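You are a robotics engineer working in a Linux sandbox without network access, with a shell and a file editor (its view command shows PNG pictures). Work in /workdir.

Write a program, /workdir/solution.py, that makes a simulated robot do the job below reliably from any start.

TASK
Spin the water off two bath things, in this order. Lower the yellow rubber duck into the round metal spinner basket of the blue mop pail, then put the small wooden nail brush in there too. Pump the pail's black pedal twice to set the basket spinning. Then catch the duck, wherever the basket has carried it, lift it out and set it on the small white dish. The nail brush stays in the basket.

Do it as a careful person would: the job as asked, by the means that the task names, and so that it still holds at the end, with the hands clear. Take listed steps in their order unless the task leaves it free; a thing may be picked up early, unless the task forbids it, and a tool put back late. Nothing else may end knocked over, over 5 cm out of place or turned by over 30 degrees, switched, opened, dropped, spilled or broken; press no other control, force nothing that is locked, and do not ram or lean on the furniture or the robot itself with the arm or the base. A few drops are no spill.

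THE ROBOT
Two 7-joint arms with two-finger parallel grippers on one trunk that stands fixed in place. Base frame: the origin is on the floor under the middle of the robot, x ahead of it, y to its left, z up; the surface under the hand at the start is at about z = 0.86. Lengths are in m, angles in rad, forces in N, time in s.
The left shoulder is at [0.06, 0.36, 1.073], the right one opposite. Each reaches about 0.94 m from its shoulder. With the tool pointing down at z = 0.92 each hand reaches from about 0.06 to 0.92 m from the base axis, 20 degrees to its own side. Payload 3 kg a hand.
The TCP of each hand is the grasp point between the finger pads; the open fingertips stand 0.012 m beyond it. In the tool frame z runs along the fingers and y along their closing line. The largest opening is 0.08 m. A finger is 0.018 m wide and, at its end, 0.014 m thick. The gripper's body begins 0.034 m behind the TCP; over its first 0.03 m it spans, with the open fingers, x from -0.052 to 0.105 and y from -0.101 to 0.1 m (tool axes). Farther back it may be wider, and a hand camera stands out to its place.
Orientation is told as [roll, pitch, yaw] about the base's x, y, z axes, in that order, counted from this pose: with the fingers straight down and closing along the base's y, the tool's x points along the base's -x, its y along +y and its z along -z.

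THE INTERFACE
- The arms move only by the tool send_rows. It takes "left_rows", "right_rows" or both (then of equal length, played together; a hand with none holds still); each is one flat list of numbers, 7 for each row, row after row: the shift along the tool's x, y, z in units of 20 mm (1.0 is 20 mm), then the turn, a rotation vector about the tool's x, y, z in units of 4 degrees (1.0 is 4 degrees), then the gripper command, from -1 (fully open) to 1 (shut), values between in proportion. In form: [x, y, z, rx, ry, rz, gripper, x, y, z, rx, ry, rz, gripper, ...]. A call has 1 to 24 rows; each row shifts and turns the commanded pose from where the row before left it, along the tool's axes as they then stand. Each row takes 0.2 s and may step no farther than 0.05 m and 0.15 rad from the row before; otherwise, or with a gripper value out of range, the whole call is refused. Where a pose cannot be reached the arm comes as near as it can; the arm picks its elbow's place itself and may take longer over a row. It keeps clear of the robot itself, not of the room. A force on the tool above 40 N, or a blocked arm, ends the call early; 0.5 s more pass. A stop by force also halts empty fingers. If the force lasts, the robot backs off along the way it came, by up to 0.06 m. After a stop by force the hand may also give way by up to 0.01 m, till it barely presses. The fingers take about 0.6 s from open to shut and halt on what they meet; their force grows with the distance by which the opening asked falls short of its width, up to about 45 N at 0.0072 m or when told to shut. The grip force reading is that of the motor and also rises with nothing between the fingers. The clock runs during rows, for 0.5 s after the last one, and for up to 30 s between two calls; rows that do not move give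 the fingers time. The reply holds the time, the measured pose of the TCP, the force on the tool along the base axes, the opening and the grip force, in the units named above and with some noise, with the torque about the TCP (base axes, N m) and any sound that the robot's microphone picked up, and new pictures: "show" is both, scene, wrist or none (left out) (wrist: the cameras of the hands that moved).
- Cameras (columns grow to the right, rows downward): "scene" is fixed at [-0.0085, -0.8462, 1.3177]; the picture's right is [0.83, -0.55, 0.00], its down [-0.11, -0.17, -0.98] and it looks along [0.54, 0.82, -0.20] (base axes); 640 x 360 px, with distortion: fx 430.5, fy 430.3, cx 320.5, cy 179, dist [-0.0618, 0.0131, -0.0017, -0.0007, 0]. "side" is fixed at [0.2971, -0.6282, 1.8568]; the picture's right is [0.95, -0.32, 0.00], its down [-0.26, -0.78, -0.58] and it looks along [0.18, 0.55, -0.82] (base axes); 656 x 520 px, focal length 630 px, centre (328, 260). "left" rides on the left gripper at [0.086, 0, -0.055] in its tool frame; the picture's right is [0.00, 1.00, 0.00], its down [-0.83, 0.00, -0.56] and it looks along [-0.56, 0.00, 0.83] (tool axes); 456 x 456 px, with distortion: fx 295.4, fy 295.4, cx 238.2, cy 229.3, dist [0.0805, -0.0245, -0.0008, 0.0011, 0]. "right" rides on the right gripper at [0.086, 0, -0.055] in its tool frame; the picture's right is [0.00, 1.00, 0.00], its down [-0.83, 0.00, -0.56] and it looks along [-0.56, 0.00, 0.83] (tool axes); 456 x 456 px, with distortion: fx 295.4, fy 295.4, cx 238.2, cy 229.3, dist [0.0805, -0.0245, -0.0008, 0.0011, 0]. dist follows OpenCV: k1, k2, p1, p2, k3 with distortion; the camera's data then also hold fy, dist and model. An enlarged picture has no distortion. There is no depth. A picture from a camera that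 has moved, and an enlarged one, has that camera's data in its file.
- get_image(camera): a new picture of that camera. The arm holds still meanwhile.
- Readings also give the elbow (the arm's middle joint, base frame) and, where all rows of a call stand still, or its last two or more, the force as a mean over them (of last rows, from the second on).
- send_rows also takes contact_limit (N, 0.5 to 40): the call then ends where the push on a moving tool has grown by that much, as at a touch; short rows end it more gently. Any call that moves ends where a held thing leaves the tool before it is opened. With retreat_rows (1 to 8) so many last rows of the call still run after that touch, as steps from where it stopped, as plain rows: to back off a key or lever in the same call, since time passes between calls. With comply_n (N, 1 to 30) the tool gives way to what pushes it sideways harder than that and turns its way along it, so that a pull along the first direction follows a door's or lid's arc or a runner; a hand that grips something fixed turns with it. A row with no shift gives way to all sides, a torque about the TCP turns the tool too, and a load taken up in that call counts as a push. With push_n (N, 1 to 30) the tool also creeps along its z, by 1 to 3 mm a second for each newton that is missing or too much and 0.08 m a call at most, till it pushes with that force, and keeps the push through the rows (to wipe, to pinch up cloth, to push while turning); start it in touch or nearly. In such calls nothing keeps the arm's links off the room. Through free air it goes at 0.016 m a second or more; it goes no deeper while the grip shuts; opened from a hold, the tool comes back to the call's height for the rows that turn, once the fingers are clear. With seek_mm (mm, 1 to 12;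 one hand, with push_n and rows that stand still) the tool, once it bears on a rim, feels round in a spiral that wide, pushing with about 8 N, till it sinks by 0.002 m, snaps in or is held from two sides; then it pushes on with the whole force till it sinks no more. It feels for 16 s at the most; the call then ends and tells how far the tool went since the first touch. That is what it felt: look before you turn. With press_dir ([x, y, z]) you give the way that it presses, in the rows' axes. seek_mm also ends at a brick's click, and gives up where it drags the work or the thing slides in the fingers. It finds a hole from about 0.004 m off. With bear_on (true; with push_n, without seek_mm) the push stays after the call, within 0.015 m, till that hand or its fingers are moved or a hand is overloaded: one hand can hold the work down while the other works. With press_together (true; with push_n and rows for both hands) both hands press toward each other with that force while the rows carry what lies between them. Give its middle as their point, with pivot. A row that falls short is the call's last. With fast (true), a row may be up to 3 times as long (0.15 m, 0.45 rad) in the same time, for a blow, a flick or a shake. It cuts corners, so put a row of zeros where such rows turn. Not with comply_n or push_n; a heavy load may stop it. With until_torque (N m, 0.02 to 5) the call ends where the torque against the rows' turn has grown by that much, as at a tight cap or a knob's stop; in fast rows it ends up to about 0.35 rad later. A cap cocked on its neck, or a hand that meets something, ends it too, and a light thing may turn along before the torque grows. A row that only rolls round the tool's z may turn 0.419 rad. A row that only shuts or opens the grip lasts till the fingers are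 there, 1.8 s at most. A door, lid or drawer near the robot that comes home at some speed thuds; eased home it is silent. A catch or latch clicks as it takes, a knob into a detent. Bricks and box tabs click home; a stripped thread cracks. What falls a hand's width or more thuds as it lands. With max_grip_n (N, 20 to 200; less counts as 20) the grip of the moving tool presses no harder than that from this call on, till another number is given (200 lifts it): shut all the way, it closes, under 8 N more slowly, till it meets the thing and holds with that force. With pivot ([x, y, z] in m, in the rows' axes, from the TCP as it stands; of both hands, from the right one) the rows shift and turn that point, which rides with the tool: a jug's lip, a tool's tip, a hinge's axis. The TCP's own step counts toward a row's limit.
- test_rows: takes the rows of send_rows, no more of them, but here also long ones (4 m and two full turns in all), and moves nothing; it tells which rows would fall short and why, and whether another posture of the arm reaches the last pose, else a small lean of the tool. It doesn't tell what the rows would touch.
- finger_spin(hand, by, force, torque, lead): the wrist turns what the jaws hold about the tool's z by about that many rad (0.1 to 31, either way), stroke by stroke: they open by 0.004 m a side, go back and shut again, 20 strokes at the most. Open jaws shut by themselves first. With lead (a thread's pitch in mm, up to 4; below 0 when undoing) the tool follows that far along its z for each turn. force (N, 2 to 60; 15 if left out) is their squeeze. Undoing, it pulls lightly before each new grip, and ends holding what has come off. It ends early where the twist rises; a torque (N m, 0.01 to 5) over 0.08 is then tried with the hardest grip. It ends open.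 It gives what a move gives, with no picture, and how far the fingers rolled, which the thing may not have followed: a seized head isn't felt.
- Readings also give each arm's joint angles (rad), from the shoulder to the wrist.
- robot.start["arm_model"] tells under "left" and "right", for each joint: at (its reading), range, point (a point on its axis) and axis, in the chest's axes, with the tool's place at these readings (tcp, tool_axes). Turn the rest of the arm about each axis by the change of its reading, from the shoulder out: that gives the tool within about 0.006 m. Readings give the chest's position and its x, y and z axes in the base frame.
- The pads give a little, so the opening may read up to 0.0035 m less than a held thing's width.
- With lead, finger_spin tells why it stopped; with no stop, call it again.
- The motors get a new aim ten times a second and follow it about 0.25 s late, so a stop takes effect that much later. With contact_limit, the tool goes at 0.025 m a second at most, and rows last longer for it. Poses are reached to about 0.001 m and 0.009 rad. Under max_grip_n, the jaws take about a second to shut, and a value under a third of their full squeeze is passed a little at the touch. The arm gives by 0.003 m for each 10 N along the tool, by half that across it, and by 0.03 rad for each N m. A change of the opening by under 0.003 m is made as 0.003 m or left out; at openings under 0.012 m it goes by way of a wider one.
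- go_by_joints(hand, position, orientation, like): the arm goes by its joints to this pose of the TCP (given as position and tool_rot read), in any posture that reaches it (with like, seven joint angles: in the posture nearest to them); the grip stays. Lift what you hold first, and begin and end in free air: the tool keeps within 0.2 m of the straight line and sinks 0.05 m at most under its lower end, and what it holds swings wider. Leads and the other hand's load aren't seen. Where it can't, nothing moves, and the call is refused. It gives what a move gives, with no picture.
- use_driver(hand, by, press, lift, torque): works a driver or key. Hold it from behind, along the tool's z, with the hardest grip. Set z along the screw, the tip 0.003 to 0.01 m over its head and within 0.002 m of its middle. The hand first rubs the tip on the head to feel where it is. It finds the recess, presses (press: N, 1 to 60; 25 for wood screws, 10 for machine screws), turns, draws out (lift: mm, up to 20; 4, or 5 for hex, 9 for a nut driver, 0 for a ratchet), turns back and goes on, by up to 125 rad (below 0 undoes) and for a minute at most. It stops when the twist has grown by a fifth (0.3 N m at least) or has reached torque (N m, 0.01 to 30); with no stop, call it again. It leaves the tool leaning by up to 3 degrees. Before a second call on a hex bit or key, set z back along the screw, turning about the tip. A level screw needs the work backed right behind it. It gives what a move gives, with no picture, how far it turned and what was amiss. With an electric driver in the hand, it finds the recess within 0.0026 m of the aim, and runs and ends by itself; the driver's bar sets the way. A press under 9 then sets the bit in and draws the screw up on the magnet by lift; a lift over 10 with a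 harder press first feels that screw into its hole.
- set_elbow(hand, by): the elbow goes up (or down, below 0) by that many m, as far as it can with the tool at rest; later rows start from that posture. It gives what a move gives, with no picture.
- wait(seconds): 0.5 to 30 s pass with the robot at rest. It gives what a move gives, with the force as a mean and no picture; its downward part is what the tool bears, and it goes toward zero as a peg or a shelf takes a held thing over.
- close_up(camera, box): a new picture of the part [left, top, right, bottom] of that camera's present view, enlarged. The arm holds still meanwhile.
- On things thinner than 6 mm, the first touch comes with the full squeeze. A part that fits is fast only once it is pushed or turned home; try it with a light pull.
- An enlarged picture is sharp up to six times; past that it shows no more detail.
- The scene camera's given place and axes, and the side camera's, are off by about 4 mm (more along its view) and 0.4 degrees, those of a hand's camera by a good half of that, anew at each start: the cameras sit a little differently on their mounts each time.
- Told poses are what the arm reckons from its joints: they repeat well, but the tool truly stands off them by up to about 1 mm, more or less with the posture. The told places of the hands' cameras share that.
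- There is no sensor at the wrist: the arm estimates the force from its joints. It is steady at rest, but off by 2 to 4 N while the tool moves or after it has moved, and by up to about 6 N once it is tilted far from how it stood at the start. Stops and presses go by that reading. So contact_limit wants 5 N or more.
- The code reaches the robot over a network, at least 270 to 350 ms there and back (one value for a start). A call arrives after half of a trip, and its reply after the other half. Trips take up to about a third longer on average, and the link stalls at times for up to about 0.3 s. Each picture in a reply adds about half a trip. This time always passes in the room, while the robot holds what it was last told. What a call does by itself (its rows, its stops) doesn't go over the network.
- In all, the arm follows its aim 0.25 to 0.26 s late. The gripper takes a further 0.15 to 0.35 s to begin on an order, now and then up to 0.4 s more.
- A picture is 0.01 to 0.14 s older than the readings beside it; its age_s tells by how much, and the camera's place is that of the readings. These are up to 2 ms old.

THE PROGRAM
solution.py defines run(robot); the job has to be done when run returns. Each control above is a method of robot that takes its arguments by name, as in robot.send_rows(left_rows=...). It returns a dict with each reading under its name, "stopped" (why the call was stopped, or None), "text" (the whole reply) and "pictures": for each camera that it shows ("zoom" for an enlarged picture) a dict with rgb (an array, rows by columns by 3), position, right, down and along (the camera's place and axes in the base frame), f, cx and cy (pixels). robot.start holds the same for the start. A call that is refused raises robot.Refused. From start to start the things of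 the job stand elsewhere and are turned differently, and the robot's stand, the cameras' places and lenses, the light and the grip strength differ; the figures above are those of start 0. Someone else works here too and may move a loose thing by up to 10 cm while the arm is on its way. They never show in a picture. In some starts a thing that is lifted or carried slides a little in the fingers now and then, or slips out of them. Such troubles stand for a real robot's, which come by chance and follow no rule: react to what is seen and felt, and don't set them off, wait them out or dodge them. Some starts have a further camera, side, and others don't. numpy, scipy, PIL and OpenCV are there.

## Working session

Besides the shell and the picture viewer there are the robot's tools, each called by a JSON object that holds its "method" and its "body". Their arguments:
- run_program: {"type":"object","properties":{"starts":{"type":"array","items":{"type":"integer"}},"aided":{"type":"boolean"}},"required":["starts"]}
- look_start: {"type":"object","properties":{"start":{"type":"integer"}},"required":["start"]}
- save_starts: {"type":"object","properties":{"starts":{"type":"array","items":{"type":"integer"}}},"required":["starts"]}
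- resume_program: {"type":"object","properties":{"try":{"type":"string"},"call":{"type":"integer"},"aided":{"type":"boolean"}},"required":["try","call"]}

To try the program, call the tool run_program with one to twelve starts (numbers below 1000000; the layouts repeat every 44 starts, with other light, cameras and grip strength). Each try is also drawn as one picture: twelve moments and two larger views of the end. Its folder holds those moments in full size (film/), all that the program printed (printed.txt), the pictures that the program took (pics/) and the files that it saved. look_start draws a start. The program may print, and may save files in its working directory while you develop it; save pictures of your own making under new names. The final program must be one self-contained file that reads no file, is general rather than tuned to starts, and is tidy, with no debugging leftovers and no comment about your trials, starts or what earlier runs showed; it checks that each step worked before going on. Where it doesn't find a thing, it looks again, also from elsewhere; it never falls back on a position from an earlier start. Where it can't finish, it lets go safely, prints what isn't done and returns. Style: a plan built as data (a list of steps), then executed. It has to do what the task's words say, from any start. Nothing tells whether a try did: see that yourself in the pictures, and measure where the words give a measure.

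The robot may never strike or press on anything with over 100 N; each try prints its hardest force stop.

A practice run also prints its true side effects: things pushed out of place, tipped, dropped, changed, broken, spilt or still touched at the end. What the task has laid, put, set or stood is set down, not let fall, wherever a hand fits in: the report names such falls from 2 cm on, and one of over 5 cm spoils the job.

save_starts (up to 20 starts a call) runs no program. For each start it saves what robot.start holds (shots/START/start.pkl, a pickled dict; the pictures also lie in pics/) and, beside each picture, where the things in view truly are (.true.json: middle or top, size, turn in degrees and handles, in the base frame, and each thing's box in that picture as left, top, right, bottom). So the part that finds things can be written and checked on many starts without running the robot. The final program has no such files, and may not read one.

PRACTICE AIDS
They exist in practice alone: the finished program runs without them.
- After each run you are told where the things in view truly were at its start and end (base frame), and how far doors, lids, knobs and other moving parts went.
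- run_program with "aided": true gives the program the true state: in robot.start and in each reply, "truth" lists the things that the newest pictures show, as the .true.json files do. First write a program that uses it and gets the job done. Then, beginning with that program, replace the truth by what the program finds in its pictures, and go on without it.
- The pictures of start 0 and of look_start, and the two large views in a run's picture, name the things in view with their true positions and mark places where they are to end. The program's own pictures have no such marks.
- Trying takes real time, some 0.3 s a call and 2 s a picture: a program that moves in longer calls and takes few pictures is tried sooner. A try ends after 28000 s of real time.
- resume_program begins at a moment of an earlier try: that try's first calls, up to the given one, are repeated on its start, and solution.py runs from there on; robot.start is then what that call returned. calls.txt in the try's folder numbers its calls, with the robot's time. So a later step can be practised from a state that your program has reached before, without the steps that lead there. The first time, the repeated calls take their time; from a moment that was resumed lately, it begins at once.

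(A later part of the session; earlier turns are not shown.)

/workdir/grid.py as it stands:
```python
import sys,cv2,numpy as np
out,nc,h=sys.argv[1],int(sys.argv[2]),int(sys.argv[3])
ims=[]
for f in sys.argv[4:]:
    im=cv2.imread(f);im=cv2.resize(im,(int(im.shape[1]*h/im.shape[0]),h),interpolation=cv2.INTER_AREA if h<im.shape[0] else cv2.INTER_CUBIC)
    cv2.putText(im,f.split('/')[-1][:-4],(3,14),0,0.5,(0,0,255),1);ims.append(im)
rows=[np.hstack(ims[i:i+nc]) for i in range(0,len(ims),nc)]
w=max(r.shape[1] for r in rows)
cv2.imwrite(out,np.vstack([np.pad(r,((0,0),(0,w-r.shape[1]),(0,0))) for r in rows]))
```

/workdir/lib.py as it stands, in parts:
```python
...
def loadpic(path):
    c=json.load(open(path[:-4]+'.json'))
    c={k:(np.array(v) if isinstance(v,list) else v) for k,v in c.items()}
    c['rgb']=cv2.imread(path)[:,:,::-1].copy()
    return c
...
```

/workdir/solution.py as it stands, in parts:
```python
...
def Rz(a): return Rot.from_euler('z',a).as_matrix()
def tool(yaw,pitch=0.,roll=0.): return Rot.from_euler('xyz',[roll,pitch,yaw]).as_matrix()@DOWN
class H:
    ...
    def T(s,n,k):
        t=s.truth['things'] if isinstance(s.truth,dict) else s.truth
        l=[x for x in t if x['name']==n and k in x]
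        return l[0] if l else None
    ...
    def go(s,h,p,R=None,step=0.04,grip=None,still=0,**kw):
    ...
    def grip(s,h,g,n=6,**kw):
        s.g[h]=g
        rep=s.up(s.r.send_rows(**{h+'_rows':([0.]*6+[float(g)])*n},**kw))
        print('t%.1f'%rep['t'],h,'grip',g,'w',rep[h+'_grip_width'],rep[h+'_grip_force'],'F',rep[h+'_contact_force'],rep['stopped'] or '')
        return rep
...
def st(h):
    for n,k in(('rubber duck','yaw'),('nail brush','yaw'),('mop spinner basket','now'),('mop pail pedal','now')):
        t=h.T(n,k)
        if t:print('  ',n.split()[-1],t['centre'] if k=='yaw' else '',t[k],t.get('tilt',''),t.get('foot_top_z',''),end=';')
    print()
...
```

```bash
cd /workdir && cat runs/014_start38/printed.txt | cut -c1-220
```

```text
t3.1 right to [ 0.32 -0.6   1.25] err [0.  0.3 0.7] rot 0.43 F [0.6, 0.6, 0.0] w 0.0801 0.1 
t4.9 left to [0.45 0.2  1.2 ] err [-0.7 -0.2  0. ] rot 0.11 F [-1.3, -1.4, 0.9] w 0.0801 0.1 
t7.8 left to [0.409 0.149 0.994] err [1.  0.3 0.4] rot 0.23 F [0.8, -1.6, -0.1] w 0.0801 0.0 
t12.6 left to [0.409 0.149 0.894] err [-0.6 -0.  -0.4] rot 0.45 F [-0.4, -0.8, -1.6] w 0.0801 0.1 
SKEW 20 0.025 73.00000000000001
t16.4 left grip 1 w 0.0359 21.9 F [-0.2, -0.8, -1.7] 
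   duck [0.545, 0.128, 0.898] 90.0 0 [0.86, 0.935];   brush [0.419, 0.178, 0.877] 69.0 0 [0.86, 0.894];   basket  1.3  ;   pedal  -0.0  ;
t18.2 left to [0.409 0.149 0.954] err [-1.   0.1  0.9] rot 0.16 F [-0.6, -1.8, -0.8] w 0.0356 21.1 
   duck [0.545, 0.128, 0.898] 90.0 0 [0.86, 0.935];   brush [0.418, 0.178, 0.937] 71.0 3 [0.917, 0.956];   basket  1.3  ;   pedal  -0.0  ;
t21.1 left to [0.4   0.25  0.955] err [-0.2 -0.1 -0.1] rot 0.51 F [-1.4, -1.7, -1.7] w 0.0356 20.8 
   duck [0.545, 0.128, 0.898] 90.0 0 [0.86, 0.935];   brush [0.431, 0.249, 0.937] -1.0 3 [0.918, 0.957];   basket  1.3  ;   pedal  -0.0  ;
t24.6 left to [0.4   0.25  0.895] err [ 0.5 -0.2  0.3] rot 0.45 F [-1.9, -0.2, 1.2] w 0.0354 21.1 
t27.1 left grip -1 w 0.0801 0.0 F [-1.5, 0.2, 0.5] 
t29.1 left to [0.4  0.25 1.1 ] err [-0.3  1.1 -0.4] rot 0.33 F [-0.3, -1.0, -1.4] w 0.0801 0.1 
   duck [0.545, 0.128, 0.898] 90.0 0 [0.86, 0.935];   brush [0.432, 0.249, 0.877] -2.0 0 [0.86, 0.894];   basket  1.3  ;   pedal  -0.0  ;
t31.0 left to [0.407  0.2499 0.994 ] err [ 0.3  0.1 -0.1] rot 0.17 F [-1.1, -1.2, 0.8] w 0.0801 0.0 
t35.8 left to [0.407  0.2499 0.894 ] err [-0.2 -0.1  0.4] rot 0.22 F [0.4, -0.6, -0.7] w 0.0801 0.0 
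SKEW -35 0.025 -37.0
t39.6 left grip 1 w 0.0374 22.5 F [0.4, -0.6, -0.8] 
   duck [0.545, 0.128, 0.898] 90.0 0 [0.86, 0.935];   brush [0.437, 0.235, 0.877] -23.0 0 [0.86, 0.894];   pedal  -0.0  ;
t41.4 left to [0.407  0.2499 0.954 ] err [ 0.3 -0.6 -0.3] rot 0.16 F [-1.3, -0.1, -0.4] w 0.0374 22.5 
   duck [0.545, 0.128, 0.898] 90.0 0 [0.86, 0.935];   brush [0.438, 0.234, 0.937] -23.0 0 [0.92, 0.954];   basket  1.3  ;   pedal  -0.0  ;
t43.3 left to [0.4   0.25  0.955] err [-0.4 -0.1  0.2] rot 0.18 F [-0.8, 1.1, -1.4] w 0.0374 22.6 
   duck [0.545, 0.128, 0.898] 90.0 0 [0.86, 0.935];   brush [0.433, 0.257, 0.939] 14.0 0 [0.921, 0.956];   basket  1.3  ;   pedal  -0.0  ;
t46.7 left to [0.4   0.25  0.895] err [ 0.3 -0.2 -0.2] rot 0.11 F [-0.6, -2.2, -1.2] w 0.0374 22.9 
t48.9 left grip -1 w 0.0801 0.1 F [-0.6, -2.2, -0.6] 
t50.9 left to [0.4  0.25 1.1 ] err [ 0.2 -0.2  0.2] rot 0.29 F [-1.3, -2.4, 0.5] w 0.0801 0.1 
   duck [0.545, 0.128, 0.898] 90.0 0 [0.86, 0.935];   brush [0.434, 0.256, 0.877] 13.0 0 [0.86, 0.894];   basket  1.3  ;   pedal  -0.0  ;
t53.4 left to [0.4145 0.2515 0.994 ] err [-0.3  0.2 -0.8] rot 0.25 F [-0.6, 0.8, -0.3] w 0.0801 0.2 
t58.1 left to [0.4145 0.2515 0.894 ] err [0.3 0.1 0.4] rot 0.26 F [-0.4, -0.5, 0.6] w 0.0801 0.1 
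SKEW 45 0.02 58.00000000000001
t61.9 left grip 1 w 0.0372 22.5 F [-0.4, -0.3, 0.6] 
   duck [0.545, 0.128, 0.898] 90.0 0 [0.86, 0.935];   brush [0.439, 0.277, 0.877] 44.0 0 [0.86, 0.894];   pedal  -0.0  ;
t63.4 left to [0.4145 0.2515 0.954 ] err [0.1 0.1 0.4] rot 0.11 F [-1.0, -1.6, -0.1] w 0.0372 22.0 
   duck [0.545, 0.128, 0.898] 90.0 0 [0.86, 0.935];   brush [0.438, 0.277, 0.937] 44.0 0 [0.92, 0.954];   pedal  -0.0  ;
t66.0 left to [0.4   0.25  0.955] err [0.7 0.  0.1] rot 0.26 F [0.0, -1.0, -0.4] w 0.0372 22.1 
   duck [0.545, 0.128, 0.898] 90.0 0 [0.86, 0.935];   brush [0.435, 0.243, 0.938] -13.0 0 [0.921, 0.955];   basket  1.3  ;   pedal  -0.0  ;
t69.3 left to [0.4   0.25  0.895] err [-0.1 -0.1  0.3] rot 0.0 F [-1.1, -0.9, -0.5] w 0.0372 22.3 
t71.5 left grip -1 w 0.0801 0.0 F [-1.0, -0.4, -0.6] 
t73.5 left to [0.4  0.25 1.1 ] err [-0.7 -0.2  0.7] rot 0.17 F [-0.4, -0.7, 0.1] w 0.0801 0.1 
   duck [0.545, 0.128, 0.898] 90.0 0 [0.86, 0.935];   brush [0.434, 0.243, 0.877] -13.0 0 [0.86, 0.894];   basket  1.3  ;   pedal  -0.0  ;
t75.6 left to [0.4018 0.2504 0.994 ] err [ 0.1 -0.  -0.2] rot 0.51 F [-1.6, -0.9, -0.4] w 0.0801 0.1 
t80.5 left to [0.4018 0.2504 0.894 ] err [ 0.5  0.1 -0.8] rot 0.46 F [-0.1, -1.5, -0.1] w 0.0801 0.0 
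SKEW -30 0.033 -43.00000000000001
t84.2 left grip 1 w 0.0374 21.9 F [0.0, -1.6, 0.0] 
   duck [0.545, 0.128, 0.898] 90.0 0 [0.86, 0.935];   brush [0.435, 0.233, 0.877] -24.0 0 [0.86, 0.894];   pedal  -0.0  ;
t86.0 left to [0.4018 0.2504 0.954 ] err [-0.1  0.1  0.1] rot 0.11 F [-0.8, -0.9, -1.2] w 0.0374 22.4 
   duck [0.545, 0.128, 0.898] 90.0 0 [0.86, 0.935];   brush [0.434, 0.233, 0.938] -24.0 0 [0.921, 0.955];   basket  1.3  ;   pedal  -0.0  ;
t88.2 left to [0.4   0.25  0.955] err [-0.2  0.3 -0.2] rot 0.6 F [0.9, -2.4, -1.3] w 0.0374 22.4 
   duck [0.545, 0.128, 0.898] 90.0 0 [0.86, 0.935];   brush [0.436, 0.259, 0.939] 18.0 1 [0.922, 0.957];   basket  1.3  ;   pedal  -0.0  ;
t91.5 left to [0.4   0.25  0.895] err [ 0.1 -0.3  0.1] rot 0.63 F [0.3, -1.7, -0.5] w 0.0374 22.5 
t93.7 left grip -1 w 0.0801 0.1 F [0.3, -1.7, -0.1] 
t95.7 left to [0.4  0.25 1.1 ] err [-0.7  0.3 -0.1] rot 0.17 F [0.0, -0.3, -1.6] w 0.0801 0.1 
   duck [0.545, 0.128, 0.898] 90.0 0 [0.86, 0.935];   brush [0.435, 0.259, 0.877] 19.0 0 [0.86, 0.894];   basket  1.3  ;   pedal  -0.0  ;
t97.7 left to [0.545  0.1442 1.0634] err [-0.2 -0.6 -0.4] rot 0.2 F [0.6, -1.4, -0.2] w 0.0801 0.1 
t104.4 left to [0.545  0.1442 0.9174] err [ 0.9 -0.2  0. ] rot 0.2 F [-0.9, -1.0, -1.1] w 0.0801 0.0 
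t108.2 left grip 1 w 0.0471 18.8 F [-0.9, -1.1, -1.2] 
t110.0 left to [0.545  0.1442 1.0134] err [-0.3 -0.5  0.5] rot 0.0 F [-0.6, -1.7, -0.6] w 0.0471 18.0 
t113.2 left to [0.47   0.4442 1.0174] err [ 1.6  0.6 -1. ] rot 0.0 F [1.0, -2.3, -0.8] w 0.0471 17.9 
  NOTE stopped in row 6 (left hand): the force on the tool changed by as much as was asked; the commanded pose now lies on the row's line, as far along as the tool got
t118.2 left to [0.47   0.4442 0.9154] err [ 0.4 -0.4  5.6] rot 0.0 F [-1.8, -2.9, 0.1] w 0.0471 18.0 stopped in row 6 (left hand): the force on the tool changed by as much as was asked; the commanded pose now lies on the
   duck [0.47, 0.425, 0.902] 89.0 0 [0.864, 0.94];   brush [0.435, 0.259, 0.877] 19.0 0 [0.86, 0.894];   pedal  -0.0  ;
t121.3 left grip -0.6 w 0.064 0.1 F [-1.5, -2.7, 0.0] 
t123.3 left to [0.47   0.4442 1.1   ] err [0.4 0.3 0.4] rot 0.16 F [0.4, -0.5, -0.8] w 0.064 0.1 
   duck [0.47, 0.425, 0.902] 90.0 0 [0.864, 0.939];   brush [0.435, 0.259, 0.877] 19.0 0 [0.86, 0.894];   pedal  -0.0  ;
{'name': 'rubber duck', 'centre': [0.47, 0.425, 0.902], 'size': [0.086, 0.068, 0.075], 'yaw': 90.0, 'tilt': 0, 'foot_top_z': [0.864, 0.939]}
t125.4 left to [0.47   0.4412 0.9974] err [-0.3  0.3  0.1] rot 0.17 F [-2.7, -0.6, 3.8] w 0.0801 0.0 
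t129.4 left to [0.47   0.4412 0.9174] err [ 0.  -0.4  1.4] rot 0.49 F [-1.8, -0.5, 8.0] w 0.0801 0.2 
t132.8 left grip 1 w 0.0475 16.9 F [-1.4, 1.0, 11.4] 
  NOTE stopped in row 5 (left hand): the held thing left the tool; the commanded pose is now the measured one
t134.3 left to [0.47   0.4412 1.0174] err [ -0.1  -0.5 -15.2] rot 0.48 F [-1.3, 0.2, 3.8] w 0.0416 0.2 stopped in row 5 (left hand): the held thing left the tool; the commanded pose is now the measured one
t137.7 left to [0.53  0.22  0.996] err [-0.4  0.   0.2] rot 0.36 F [0.6, -0.7, 0.1] w 0.0 0.2 
  NOTE the left forearm leant on something, up to 19 N
  NOTE stopped in row 7 (left hand): the arm was blocked (forearm on something outside); the commanded pose is now the measured one
t142.2 left to [0.53  0.22  0.996] err [0.6 1.6 2.1] rot 14.5 F [3.3, -1.8, 0.9] w 0.0 0.1 stopped in row 7 (left hand): the arm was blocked (forearm on something outside); the commanded pose is now the measured one
   duck [0.481, 0.424, 0.902] 96.0 0 [0.864, 0.939];   brush [0.435, 0.259, 0.877] 19.0 0 [0.86, 0.894];   pedal  -0.0  ;
  NOTE the left forearm leant on something, up to 24 N
  NOTE stopped in row 1 (left hand): the arm was blocked (forearm on something outside); the commanded pose is now the measured one
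t143.7 left to [0.53  0.22  0.896] err [ 0.5  2.6 93.7] rot 0.25 F [1.7, -3.2, 1.2] w 0.0 0.0 stopped in row 1 (left hand): the arm was blocked (forearm on something outside); the commanded pose is now the measured one
   duck [0.481, 0.424, 0.902] 96.0 0 [0.864, 0.939];   brush [0.435, 0.259, 0.877] 19.0 0 [0.86, 0.894];   pedal  -0.0  ;
  NOTE the left forearm leant on something, up to 14 N
t146.7 left grip -1 w 0.0794 0.1 F [2.0, -3.0, 0.7] 
t147.7 left to [0.53  0.22  0.996] err [ 0.2 -0.3  0. ] rot 0.08 F [1.2, -2.1, -0.7] w 0.0794 0.0 
t150.8 left to [0.53 0.22 1.1 ] err [-0.8  0.5  0.4] rot 0.42 F [-0.6, 0.4, 1.0] w 0.0794 0.0 
   duck [0.481, 0.424, 0.902] 96.0 0 [0.864, 0.939];   brush [0.435, 0.259, 0.877] 19.0 0 [0.86, 0.894];   basket  1.8  ;   pedal  -0.0  ;
{'name': 'rubber duck', 'centre': [0.481, 0.424, 0.902], 'size': [0.086, 0.068, 0.075], 'yaw': 96.0, 'tilt': 0, 'foot_top_z': [0.864, 0.939]}
t157.3 left to [0.53 0.22 1.1 ] err [ 1.  0. -1.] rot 0.44 F [0.6, -0.7, -0.4] w 0.0794 0.0 
   duck [0.481, 0.424, 0.902] 96.0 0 [0.864, 0.939];   brush [0.435, 0.259, 0.877] 19.0 0 [0.86, 0.894];   basket  1.8  ;   pedal  -0.0  ;
{'name': 'rubber duck', 'centre': [0.481, 0.424, 0.902], 'size': [0.086, 0.068, 0.075], 'yaw': 96.0, 'tilt': 0, 'foot_top_z': [0.864, 0.939]}
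```

View /workdir/runs/014_start38/film.png

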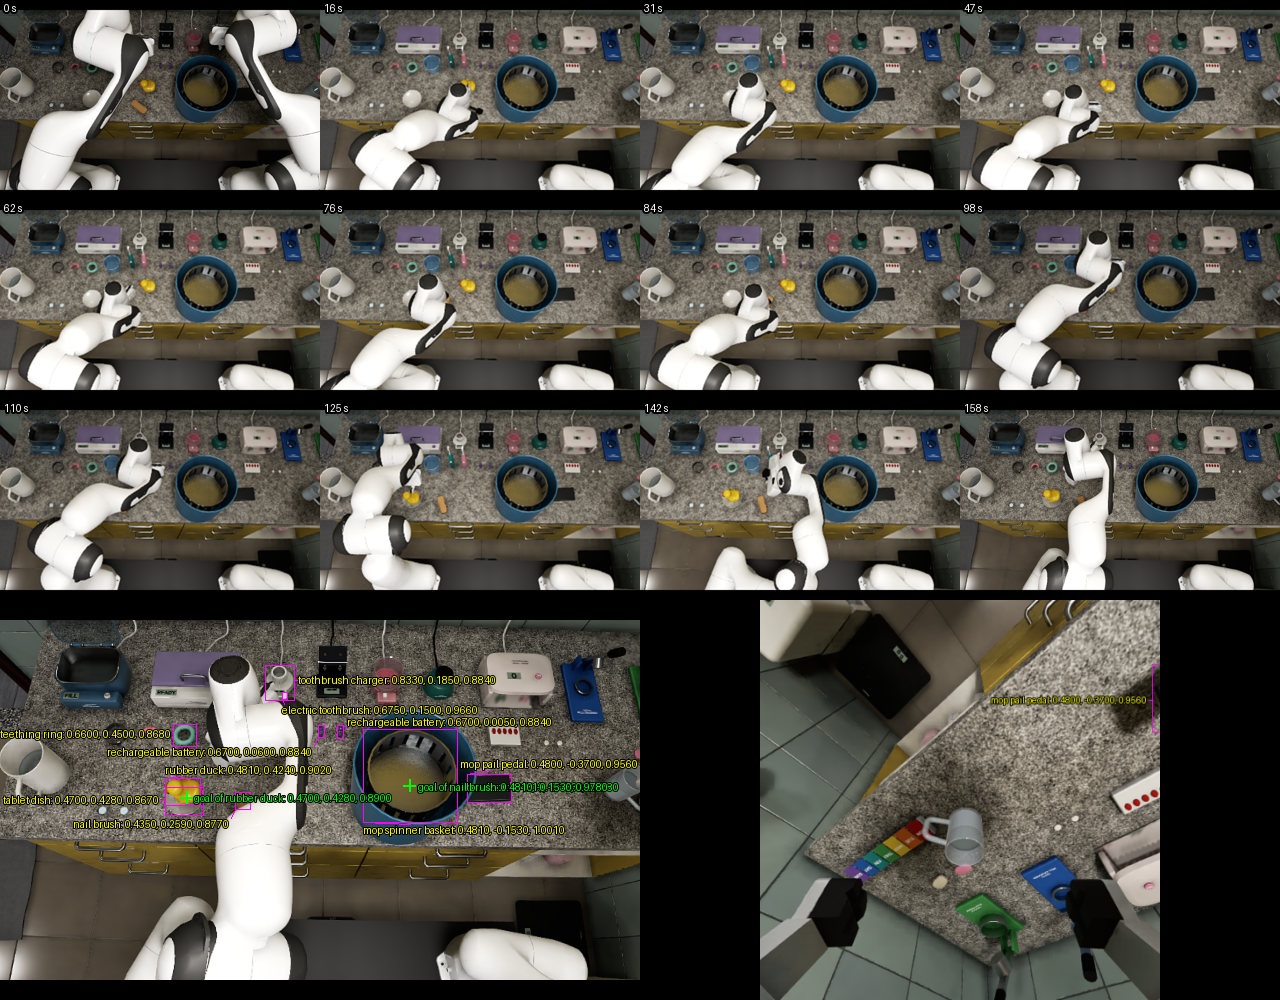

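```bash
cd /workdir && cat base.txt > solution.py && cat >> solution.py <<'EOF'
def run(robot):
    h=H(robot);a='left'
    h.go('right',[0.32,-0.6,1.25],tool(-0.7))
    def see(p,yaw=0):
        h.go(a,np.r_[p[:2],1.10],tool(yaw),show='wrist');st(h)
    def head():
        D=h.T('rubber duck','yaw');yaw=np.radians(D['yaw'])
        q=np.array(D['centre'])+Rz(yaw)@[0.0162,0,0];q[2]=0.86+0.0534
        return q,yaw
    h.go(a,[0.45,0.25,1.2],tool(-1.5),show='wrist')
    for k in range(4):
        q,yaw=head();q[2]+=0.004
        h.go(a,q+Z*0.12,tool(-np.pi+0.05,-0.35),grip=-1,show='wrist');q,yaw=head();q[2]+=0.004
        h.go(a,q+Z*0.05);h.go(a,q,step=0.02,contact_limit=6,show='wrist')
        if np.linalg.norm(head()[0][:2]-q[:2])>0.004:continue
        h.grip(a,1,8,max_grip_n=20)
        r=h.go(a,q+Z*0.1,step=0.02)
        if not r['stopped']:break
    t=np.array([0.46,0.22,0.86+0.036])
    h.go(a,t+Z*0.1,tool(-np.pi+0.05,1.1),show='wrist');st(h)
    h.go(a,t,step=0.02,contact_limit=6,show='wrist');st(h);h.grip(a,-1,6,show='wrist');st(h);h.go(a,t+Z*0.1,show='wrist');st(h);see(t,-2.5);print(h.T('rubber duck','yaw'))
    robot.wait(seconds=3);see(t,-1.0);print(h.T('rubber duck','yaw'));see(t,0.3)
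EOF
```

```text
(no output)
```

{"method": "run_program", "body": {"starts": [28], "aided": true}}

```text
start 28: the program ran to its end; ended at 57 s after 20 calls; force stops 0; side effects: none; picture: runs/015_start28/film.png
truly, at the start (base frame, m): rubber duck middle [0.444, 0.247, 0.898], turned 84.0 degrees; mop spinner basket top [0.53, -0.2, 0.978], turned 1.0 degrees; nail brush middle [0.451, -0.017, 0.877], turned -174.0 degrees; mop pail pedal middle [0.53, -0.417, 0.956], turned to -0.0 degrees (shut 0.0, open 42.0); tablet dish middle [0.542, 0.367, 0.867], turned 173.0 degrees; mop spinner basket middle [0.53, -0.2, 1.001], turned to 1.3 degrees (shut 0.0, open 360.0)
truly, at the end (base frame, m): rubber duck middle [0.48, 0.203, 0.894], turned 93.0 degrees; mop spinner basket top [0.53, -0.2, 0.978], turned 1.0 degrees; nail brush middle [0.451, -0.017, 0.877], turned -174.0 degrees; mop pail pedal middle [0.53, -0.417, 0.956], turned to -0.0 degrees (shut 0.0, open 42.0); tablet dish middle [0.542, 0.367, 0.867], turned 173.0 degrees; toothbrush button middle [0.708, 0.17, 0.945], slid to -0.0 (shut 0.0, open 0.004); electric toothbrush middle [0.725, 0.17, 0.966], turned -90.0 degrees; electric toothbrush middle [0.725, 0.1, 0.966], turned -90.0 degrees; retainer cup middle [0.72, 0.28, 0.888], turned -90.0 degrees; teething ring middle [0.71, 0.4, 0.868], turned -90.0 degrees; rechargeable battery middle [0.72, 0.01, 0.884], turned -90.0 degrees; steriliser start button middle [0.816, 0.275, 0.923], slid to -0.0 (shut 0.0, open 0.004); nail polish drawer middle [0.602, 0.12, 0.71], slid to 0.0 (shut 0.0, open 0.37); rechargeable battery middle [0.72, -0.045, 0.884], turned -90.0 degrees; mop spinner basket middle [0.53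, -0.2, 1.001], turned to 1.3 degrees (shut 0.0, open 360.0); dental retainer middle [0.721, 0.5, 0.866], turned -90.0 degrees
truly, parts that move: mop pail pedal turns from 0 (shut) to 42 (open) degrees: -0 at the start, -0 to -0 on the way, -0 at the end; mop spinner basket turns from 0 (shut) to 360 (open) degrees: 1.3 at the start, 1.3 to 1.3 on the way, 1.3 at the end; toothbrush button slides from 0 (shut) to 4 (open) mm: -0 at the start, -0 to -0 on the way, -0 at the end; steriliser start button slides from 0 (shut) to 4 (open) mm: -0 at the start, -0 to -0 on the way, -0 at the end; nail polish drawer slides from 0 (shut) to 370 (open) mm: 0 at the start, 0 to 0 on the way, 0 at the end
 the measured one
t19.4 left to [0.4457 0.2631 1.0174] err [ -0.1  -0.3 -27.6] rot 0.46 F [0.3, 0.2, 0.5] w 0.0339 0.1 stopped in row 5 (left hand): the held thing left the tool; the commanded pose is now the measured one
t21.2 left to [0.4657 0.2791 1.0374] err [0.  0.4 0.2] rot 0.42 F [0.8, 0.6, 0.4] w 0.0799 0.2 
t22.6 left to [0.4634 0.2792 0.9674] err [-0.4  1.3 -0.6] rot 0.16 F [0.3, -0.2, 0.5] w 0.0799 0.0 
t25.5 left to [0.4634 0.2792 0.9174] err [ 0.3 -0.6  0.2] rot 0.0 F [1.3, -0.8, 0.7] w 0.0799 0.1 
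t29.3 left grip 1 w 0.0473 18.5 F [1.2, -1.0, 0.8] 
t31.1 left to [0.4634 0.2792 1.0174] err [-0.2 -0.1 -0.2] rot 0.42 F [0.7, -0.4, -1.2] w 0.0473 18.6 
t34.4 left to [0.46  0.22  0.996] err [0.1 0.  0.1] rot 0.44 F [2.7, 1.8, 0.0] w 0.0473 18.1 
   duck [0.481, 0.202, 0.993] 93.0 83 [0.954, 1.031];   brush [0.451, -0.017, 0.877] -174.0 0 [0.86, 0.894];   pedal  -0.0  ;
t39.5 left to [0.46  0.22  0.896] err [-0.9  0.5  0.3] rot 0.05 F [2.2, 1.0, 2.0] w 0.0473 18.8 
   duck [0.48, 0.202, 0.894] 93.0 89 [0.859, 0.929];   brush [0.451, -0.017, 0.877] -174.0 0 [0.86, 0.894];   pedal  -0.0  ;
t42.1 left grip -1 w 0.0801 0.2 F [2.8, 1.0, 0.3] 
   duck [0.48, 0.203, 0.894] 93.0 90 [0.859, 0.929];   brush [0.451, -0.017, 0.877] -174.0 0 [0.86, 0.894];   pedal  -0.0  ;
t43.7 left to [0.46  0.22  0.996] err [0.  0.6 0.2] rot 0.13 F [2.5, 0.5, -0.4] w 0.0801 0.0 
   duck [0.48, 0.203, 0.894] 93.0 90 [0.859, 0.929];   brush [0.451, -0.017, 0.877] -174.0 0 [0.86, 0.894];   pedal  -0.0  ;
t46.7 left to [0.46 0.22 1.1 ] err [-0.6 -0.7 -0.5] rot 0.23 F [0.3, 1.1, -0.1] w 0.0801 0.0 
   duck [0.48, 0.203, 0.894] 93.0 90 [0.859, 0.929];   brush [0.451, -0.017, 0.877] -174.0 0 [0.86, 0.894];   basket  1.3  ;   pedal  -0.0  ;
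{'name': 'rubber duck', 'centre': [0.48, 0.203, 0.894], 'size': [0.086, 0.068, 0.075], 'yaw': 93.0, 'tilt': 90, 'foot_top_z': [0.859, 0.929]}
t53.8 left to [0.46 0.22 1.1 ] err [ 0.4  0.7 -0.4] rot 0.35 F [0.7, 1.5, 0.0] w 0.0801 0.0 
   duck [0.48, 0.203, 0.894] 93.0 90 [0.859, 0.929];   brush [0.451, -0.017, 0.877] -174.0 0 [0.86, 0.894];   basket  1.3  ;   pedal  -0.0  ;
{'name': 'rubber duck', 'centre': [0.48, 0.203, 0.894], 'size': [0.086, 0.068, 0.075], 'yaw': 93.0, 'tilt': 90, 'foot_top_z': [0.859, 0.929]}
t56.8 left to [0.46 0.22 1.1 ] err [ 0.1 -0.2 -0.6] rot 0.29 F [0.9, -0.7, -0.8] w 0.0801 0.0 
   duck [0.48, 0.203, 0.894] 93.0 90 [0.859, 0.929];   brush [0.451, -0.017, 0.877] -174.0 0 [0.86, 0.894];   basket  1.3  ;   pedal  -0.0  ;
```

```bash
cd /workdir && head -16 runs/015_start28/printed.txt | cut -c1-220; python3 grid.py view/a.png 5 380 runs/015_start28/pics/0*_left.png
```

```text
t2.9 right to [ 0.32 -0.6   1.25] err [-0.4 -0.5  0.3] rot 0.31 F [0.4, 1.2, 0.8] w 0.0801 0.0 
t6.0 left to [0.45 0.25 1.2 ] err [-0.3 -0.8  0.1] rot 0.23 F [2.6, -0.5, -0.8] w 0.0801 0.0 
t9.4 left to [0.4457 0.2631 1.0374] err [-0.2  1.   0.5] rot 0.19 F [0.5, -0.6, 0.3] w 0.0801 0.0 
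t10.9 left to [0.4457 0.2631 0.9674] err [ 0.   0.4 -0.1] rot 0.29 F [-0.3, -1.0, 0.3] w 0.0801 0.1 
t13.8 left to [0.4457 0.2631 0.9174] err [ 0.5 -0.  -0.5] rot 0.11 F [2.5, -0.6, -0.3] w 0.0801 0.1 
t17.7 left grip 1 w 0.0473 19.1 F [2.5, -0.5, -0.4] 
  NOTE stopped in row 5 (left hand): the held thing left the tool; the commanded pose is now the measured one
t19.4 left to [0.4457 0.2631 1.0174] err [ -0.1  -0.3 -27.6] rot 0.46 F [0.3, 0.2, 0.5] w 0.0339 0.1 stopped in row 5 (left hand): the held thing left the tool; the commanded pose is now the measured one
t21.2 left to [0.4657 0.2791 1.0374] err [0.  0.4 0.2] rot 0.42 F [0.8, 0.6, 0.4] w 0.0799 0.2 
t22.6 left to [0.4634 0.2792 0.9674] err [-0.4  1.3 -0.6] rot 0.16 F [0.3, -0.2, 0.5] w 0.0799 0.0 
t25.5 left to [0.4634 0.2792 0.9174] err [ 0.3 -0.6  0.2] rot 0.0 F [1.3, -0.8, 0.7] w 0.0799 0.1 
t29.3 left grip 1 w 0.0473 18.5 F [1.2, -1.0, 0.8] 
t31.1 left to [0.4634 0.2792 1.0174] err [-0.2 -0.1 -0.2] rot 0.42 F [0.7, -0.4, -1.2] w 0.0473 18.6 
t34.4 left to [0.46  0.22  0.996] err [0.1 0.  0.1] rot 0.44 F [2.7, 1.8, 0.0] w 0.0473 18.1 
   duck [0.481, 0.202, 0.993] 93.0 83 [0.954, 1.031];   brush [0.451, -0.017, 0.877] -174.0 0 [0.86, 0.894];   pedal  -0.0  ;
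t39.5 left to [0.46  0.22  0.896] err [-0.9  0.5  0.3] rot 0.05 F [2.2, 1.0, 2.0] w 0.0473 18.8 
```

View /workdir/view/a.png

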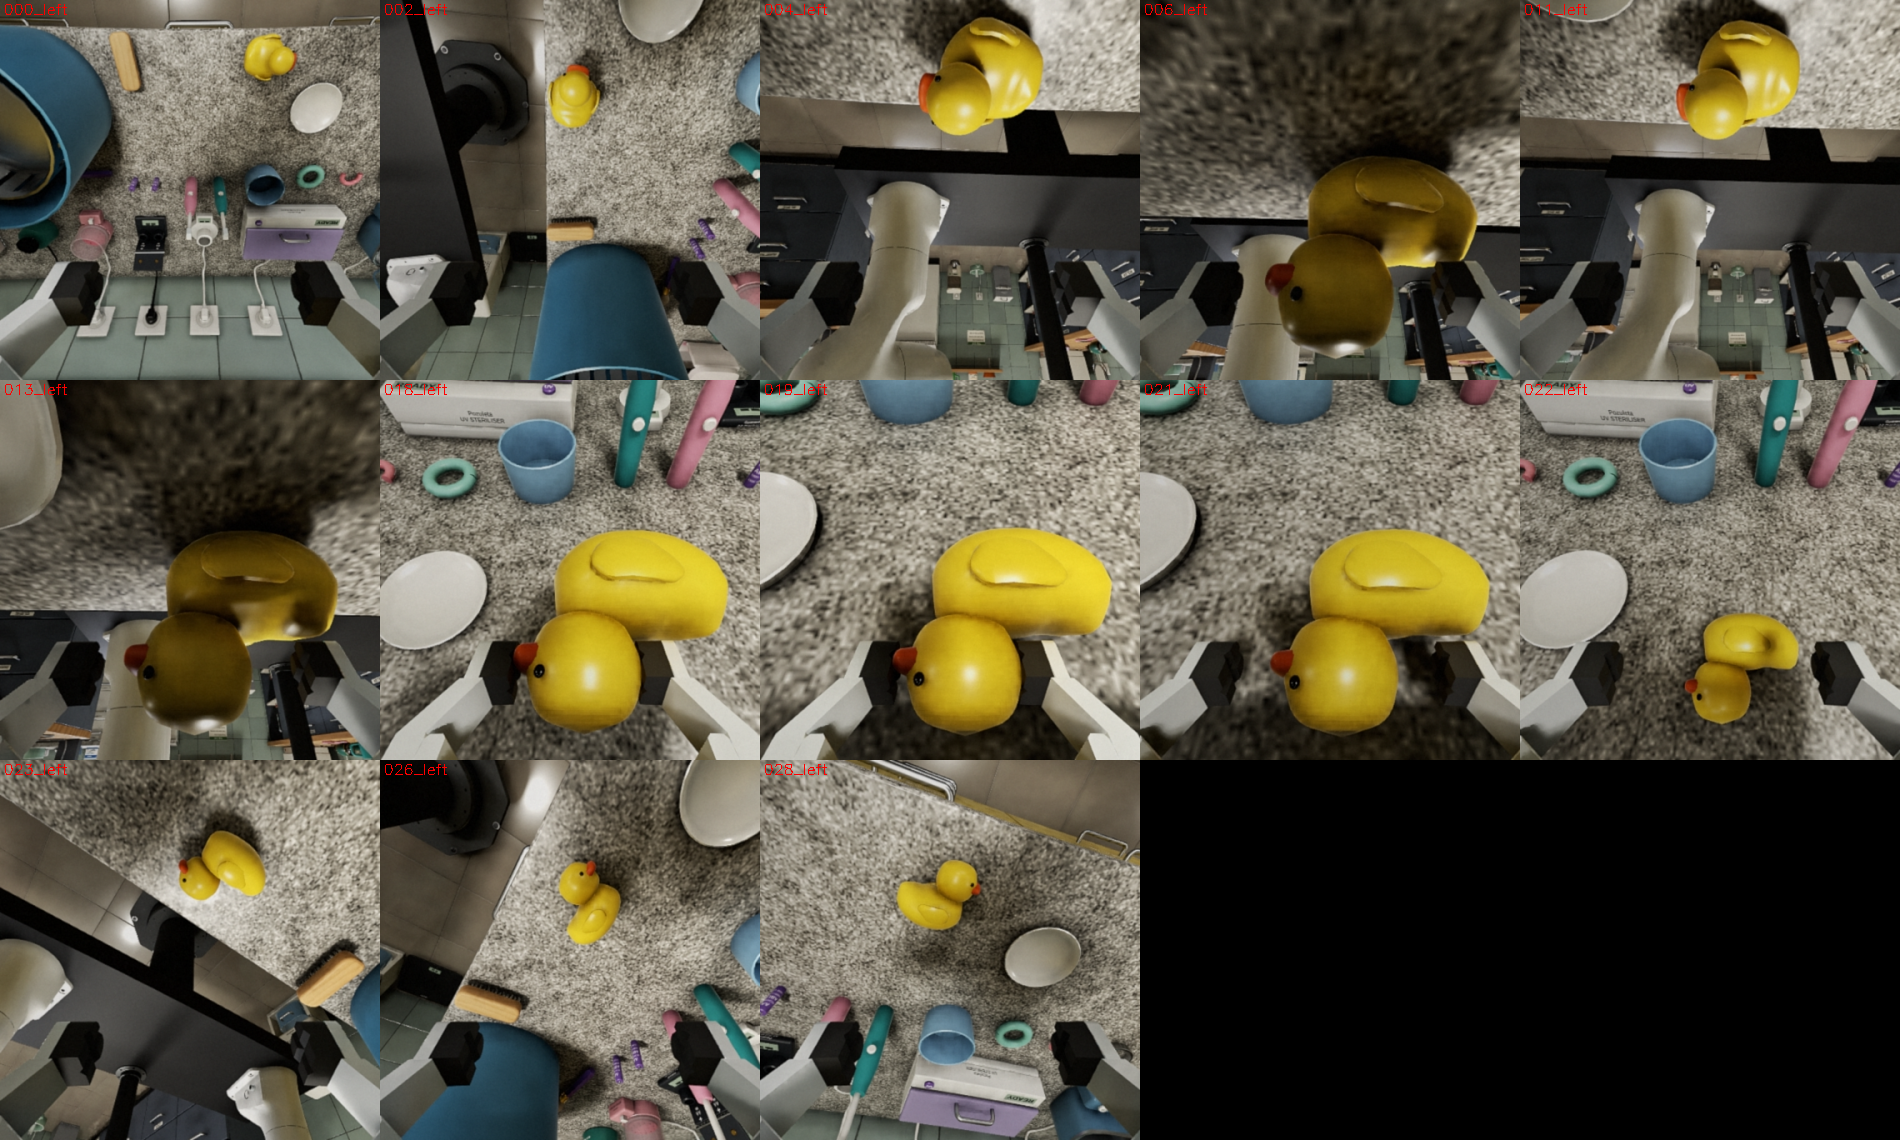

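```bash
mkdir -p /workdir/src && cd /workdir && cat > src/a_geometry.py <<'EOF'
"""Spin the water off a rubber duck and a nail brush in the basket of a mop pail.

The job is the list PLAN at the end of this file. Things are found by fitting their outlines
to the pictures of the hand cameras, and every grip and set-down is picked from many
candidates by reach and free room. Lengths are in m and angles in rad; a pose is a 4 x 4
matrix in the base frame, and most helpers take whole stacks of poses.
"""
from dataclasses import dataclass
from typing import Callable

import cv2
import numpy as np
from scipy import ndimage
from scipy.optimize import least_squares
from scipy.spatial.transform import Rotation

AHEAD, LEFT, UP = np.eye(3)
FLAT = AHEAD + LEFT

COUNTER = 0.86
BASKET_FLOOR = COUNTER + 0.118
BASKET_RIM = COUNTER + 0.205
PAIL_RIM = COUNTER + 0.24
DISH_FLOOR = COUNTER + 0.004
TRAVEL_HEIGHT = PAIL_RIM + 0.09
BASKET_RADIUS = 0.097
PAIL_FOOT, PAIL_MOUTH, PAIL_RADIUS = 0.126, 0.133, 0.14
PEDAL_PIVOT = np.array([0.163, 0.0, 0.085])
PEDAL_SLOPE, PEDAL_TRAVEL = np.radians([12, 42])


class Setback(Exception):
    """One attempt went wrong; the step looks again and repeats it."""


class Failure(Exception):
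    """A step cannot be finished."""


# ---------------------------------------------------------------------------- geometry

def length(vectors):
    return np.linalg.norm(vectors, axis=-1)


def unit(vectors):
    return vectors / np.maximum(length(vectors), 1e-9)[..., None]


def dot(a, b):
    return np.sum(a * b, axis=-1)


def apart(a, b):
    """Distance between points as seen from above."""
    return length((a - b)[..., :2])


def bearing(vectors):
    return np.arctan2(vectors[..., 1], vectors[..., 0])


def wrap(angle):
    return (angle + np.pi) % (2 * np.pi) - np.pi


def ramp(value, zero, one):
    return np.clip((value - zero) / (one - zero), 0, 1)


def around(count):
    return np.arange(count) * 2 * np.pi / count


def combinations(*options):
    """Every combination of the options, as one flat array for each of them."""
    return [grid.ravel() for grid in np.meshgrid(*options, indexing="ij")]


def ring(radius, height, count):
    angles = around(count)
    return np.c_[radius * np.cos(angles), radius * np.sin(angles), np.full(count, height)]


def shift(offsets):
    poses = np.tile(np.eye(4), np.shape(offsets)[:-1] + (1, 1))
    poses[..., :3, 3] = offsets
    return poses


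def turn(axis, angle=1.0):
    vectors = np.asarray(axis) * np.asarray(angle)[..., None]
    poses = shift(np.zeros(vectors.shape))
    matrices = Rotation.from_rotvec(vectors.reshape(-1, 3)).as_matrix()
    poses[..., :3, :3] = matrices.reshape(vectors.shape + (3,))
    return poses


def origin(poses):
    return poses[..., :3, 3]


def axis(poses, index):
    return poses[..., :3, index]


def moved_to(poses, positions):
    return shift(positions - origin(poses)) @ poses


def placed(poses, points):
    """The points of a body, as they lie when the body has these poses."""
    return points @ np.swapaxes(poses[..., :3, :3], -1, -2) + poses[..., None, :3, 3]


def tool_pose(heading, pitch=0.0):
    """The hand with its camera looking toward heading; pitch swings the fingers back."""
    return turn(UP, heading) @ turn(LEFT, pitch + np.pi)


def blob(centre, radii, box=(0, 0, 0), pitch=0.0):
    """Points on an ellipsoid or, given a box's half sizes, on that box rounded by it."""
    index = np.arange(300) + 0.5
    rise, swing = 1 - index / 150, index * np.pi * (3 - np.sqrt(5))
    width = np.sqrt(1 - rise ** 2)
    ball = np.c_[width * np.cos(swing), width * np.sin(swing), rise]
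    return placed(shift(centre) @ turn(LEFT, pitch), ball * radii + np.sign(ball) * box)


def balls(start, end, radius, count):
    """A row of balls, each as x, y, z and radius."""
    return np.c_[np.linspace(start, end, count), np.full(count, radius)]


EOF
cat > src/b_shapes.py <<'EOF'
# ------------------------------------------------------------------------------ shapes

def silhouette(points, eye):
    """The corners of a convex part's outline, and the outward normal of each of its edges."""
    ahead = unit(points.mean(axis=0) - eye)
    right = unit(np.cross(ahead, [0.1, 0.9, 0.4]))
    local = (points - eye) @ np.c_[right, np.cross(ahead, right), ahead]
    flat = 1000 * local[:, :2] / np.maximum(local[:, 2:], 0.005)
    corners = points[cv2.convexHull(flat.astype(np.float32), returnPoints=False)[:, 0]]
    return corners, unit(np.cross(np.roll(corners, -1, axis=0) - corners, corners - eye))


def behind_or_before(normals, eye, points, margin=0.0):
    """Which points the eye sees within a silhouette, widened by the margin."""
    return np.all((points - eye) @ normals.T < margin, axis=-1)


@dataclass(frozen=True)
class Shape:
    """What a thing looks like, in its own frame."""
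    patches: dict          # for each colour, the convex parts that have it
    core: tuple            # height and inner and outer radius of a ring of the first colour
    radius: float          # of the room that it takes on the counter
    rests: tuple = ((0.0, 0.0),)   # roll and height of the frame for each way it can lie
    yaws: int = 1          # how many turns about the vertical a search has to try
    step: float = 0.004    # spacing of outline points and of searched places
    body: np.ndarray = None        # balls that stand for it when room is reckoned

    @property
    def parts(self):
        return [part for parts in self.patches.values() for part in parts]

    def outline(self, pose, eye):
        """For each colour, points along its visible outline and their outward normals."""
        for colour, parts in self.patches.items():
            hulls = [silhouette(placed(pose, part), eye) for part in parts]
            points, normals = [], []
            for corners, outward in hulls:
                edges = np.roll(corners, -1, axis=0) - corners
                spans = length(np.cross(edges, unit(corners - eye)))
                marks = np.arange(0, spans.sum() - 1e-6, self.step)
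                edge = np.searchsorted(np.cumsum(spans), marks, side="right")
                share = (marks - np.cumsum(spans)[edge]) / spans[edge] + 1
                points.append(corners[edge] + share[:, None] * edges[edge])
                normals.append(outward[edge])
            points, normals = np.vstack(points), np.vstack(normals)
            inner = np.any([behind_or_before(outward, eye, points, -2e-4)
                            for _, outward in hulls], axis=0)
            yield colour, points[~inner], normals[~inner]

    def hides(self, pose, eye, points):
        within = [behind_or_before(silhouette(placed(pose, part), eye)[1], eye, points, 0.003)
                  for part in self.parts]
        return np.any(within, axis=0) & (length(points - eye) > length(origin(pose) - eye) - 0.02)


DUCK_HEAD = np.array([0.0162, 0.0, 0.0534])
DUCK_BEAK = blob([0.0369, 0, 0.0508], [0.0067, 0.0143, 0.0045])
DUCK = Shape(
    patches={"yellow": [blob(DUCK_HEAD, 0.0217), DUCK_BEAK,
                        np.maximum(blob([-0.0046, 0, 0.0199], [0.0354, 0.035, 0.0228]), [-1, -1, 0]),
                        blob([-0.0228, 0, 0.0202], [0.0237, 0.03, 0.0164], pitch=0.68)],
             "orange": [DUCK_BEAK]},
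    core=(0.03, 0.0, 0.02), radius=0.046, yaws=24,
    rests=((0.0, 0.0), (np.pi / 2, 0.034), (-np.pi / 2, 0.034)),
    body=np.vstack([np.r_[DUCK_HEAD, 0.022], balls([0.036, -0.007, 0.051], [0.036, 0.007, 0.051], 0.008, 2),
                    np.c_[ring(0.014, 0.021, 6) - 0.005 * AHEAD, np.full(6, 0.021)],
                    balls([-0.028, -0.01, 0.02], [-0.028, 0.01, 0.02], 0.017, 2)]))
BRUSH = Shape(
    patches={"wood": [blob([0, 0, 0.0065], [0.0124, 0.0124, 0.0051], box=[0.035, 0.0056, 0.0065])]},
    core=(0.024, 0.0, 0.014), radius=0.05, yaws=24,
    rests=((0.0, 0.017), (np.pi / 2, 0.018), (np.pi, 0.017)),
    body=balls([-0.031, 0, 0], [0.031, 0, 0], 0.018, 7))
DISH = Shape(
    patches={"white": [np.vstack([ring(0.052, 0.012, 60), ring(0.035, 0.0, 30)])]},
    core=(0.008, 0.0, 0.04), radius=0.052)
PAIL = Shape(
    patches={"blue": [np.vstack([ring(PAIL_RADIUS, PAIL_RIM - COUNTER, 90), ring(PAIL_FOOT, 0.0, 90)])],
             "metal": [ring(0.103, BASKET_RIM - COUNTER, 90)]},
    core=(PAIL_RIM - COUNTER, 0.125, PAIL_RADIUS), radius=0.15, step=0.008)
PEDAL = Shape(
    patches={"black": [placed(shift(PEDAL_PIVOT) @ turn(LEFT, -PEDAL_SLOPE),
                              blob([0.055, 0, 0.002], 0.003, box=[0.052, 0.031, 0.002]))]},
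    core=None, radius=0.065, yaws=120)
SHAPES = {"pail": PAIL, "duck": DUCK, "brush": BRUSH, "dish": DISH}


EOF
cat > t11.py <<'EOF'
from lib import *
import sys,glob
fs=sys.argv[1:]
out=[]
for f in fs:
    c=loadpic(f);s0=loadpic(f.rsplit('/',1)[0]+'/000_'+f.split('_')[-1])
    im=s0['rgb'].astype(np.float32);G=im.mean(2);big=cv2.blur(im,(9,9));sat=1-big.min(2)/(big.max(2)+1)
    tex=cv2.medianBlur(np.clip(abs(G-cv2.blur(G,(7,7)))/(cv2.blur(G,(7,7))+8)*500,0,255).astype(np.uint8),11)
    m=(sat<0.45)&(big.mean(2)>40);m&=tex>=np.percentile(tex[m],70);ref=np.median(big[m],0)
    x=cv2.GaussianBlur(c['rgb'].astype(np.float32)/ref,(0,0),0.8)
    H,S,V=cv2.split(cv2.cvtColor(x,cv2.COLOR_RGB2HSV))
    g=lambda a:cv2.applyColorMap(np.clip(a*255,0,255).astype(np.uint8),cv2.COLORMAP_TURBO)
    out.append(np.vstack([c['rgb'][:,:,::-1],g((H-10)/60),g(S),g(V/2.2)]))
im=np.hstack(out);cv2.imwrite('view/a.png',cv2.resize(im,None,fx=0.75,fy=0.75,interpolation=cv2.INTER_AREA))
EOF
python3 t11.py runs/012_start44/pics/042_left.png runs/012_start44/pics/052_left.png runs/012_start44/pics/066_left.png runs/012_start44/pics/077_left.png runs/012_start44/pics/037_right.png runs/015_start28/pics/013_left.png
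```

```text
(no output)
```

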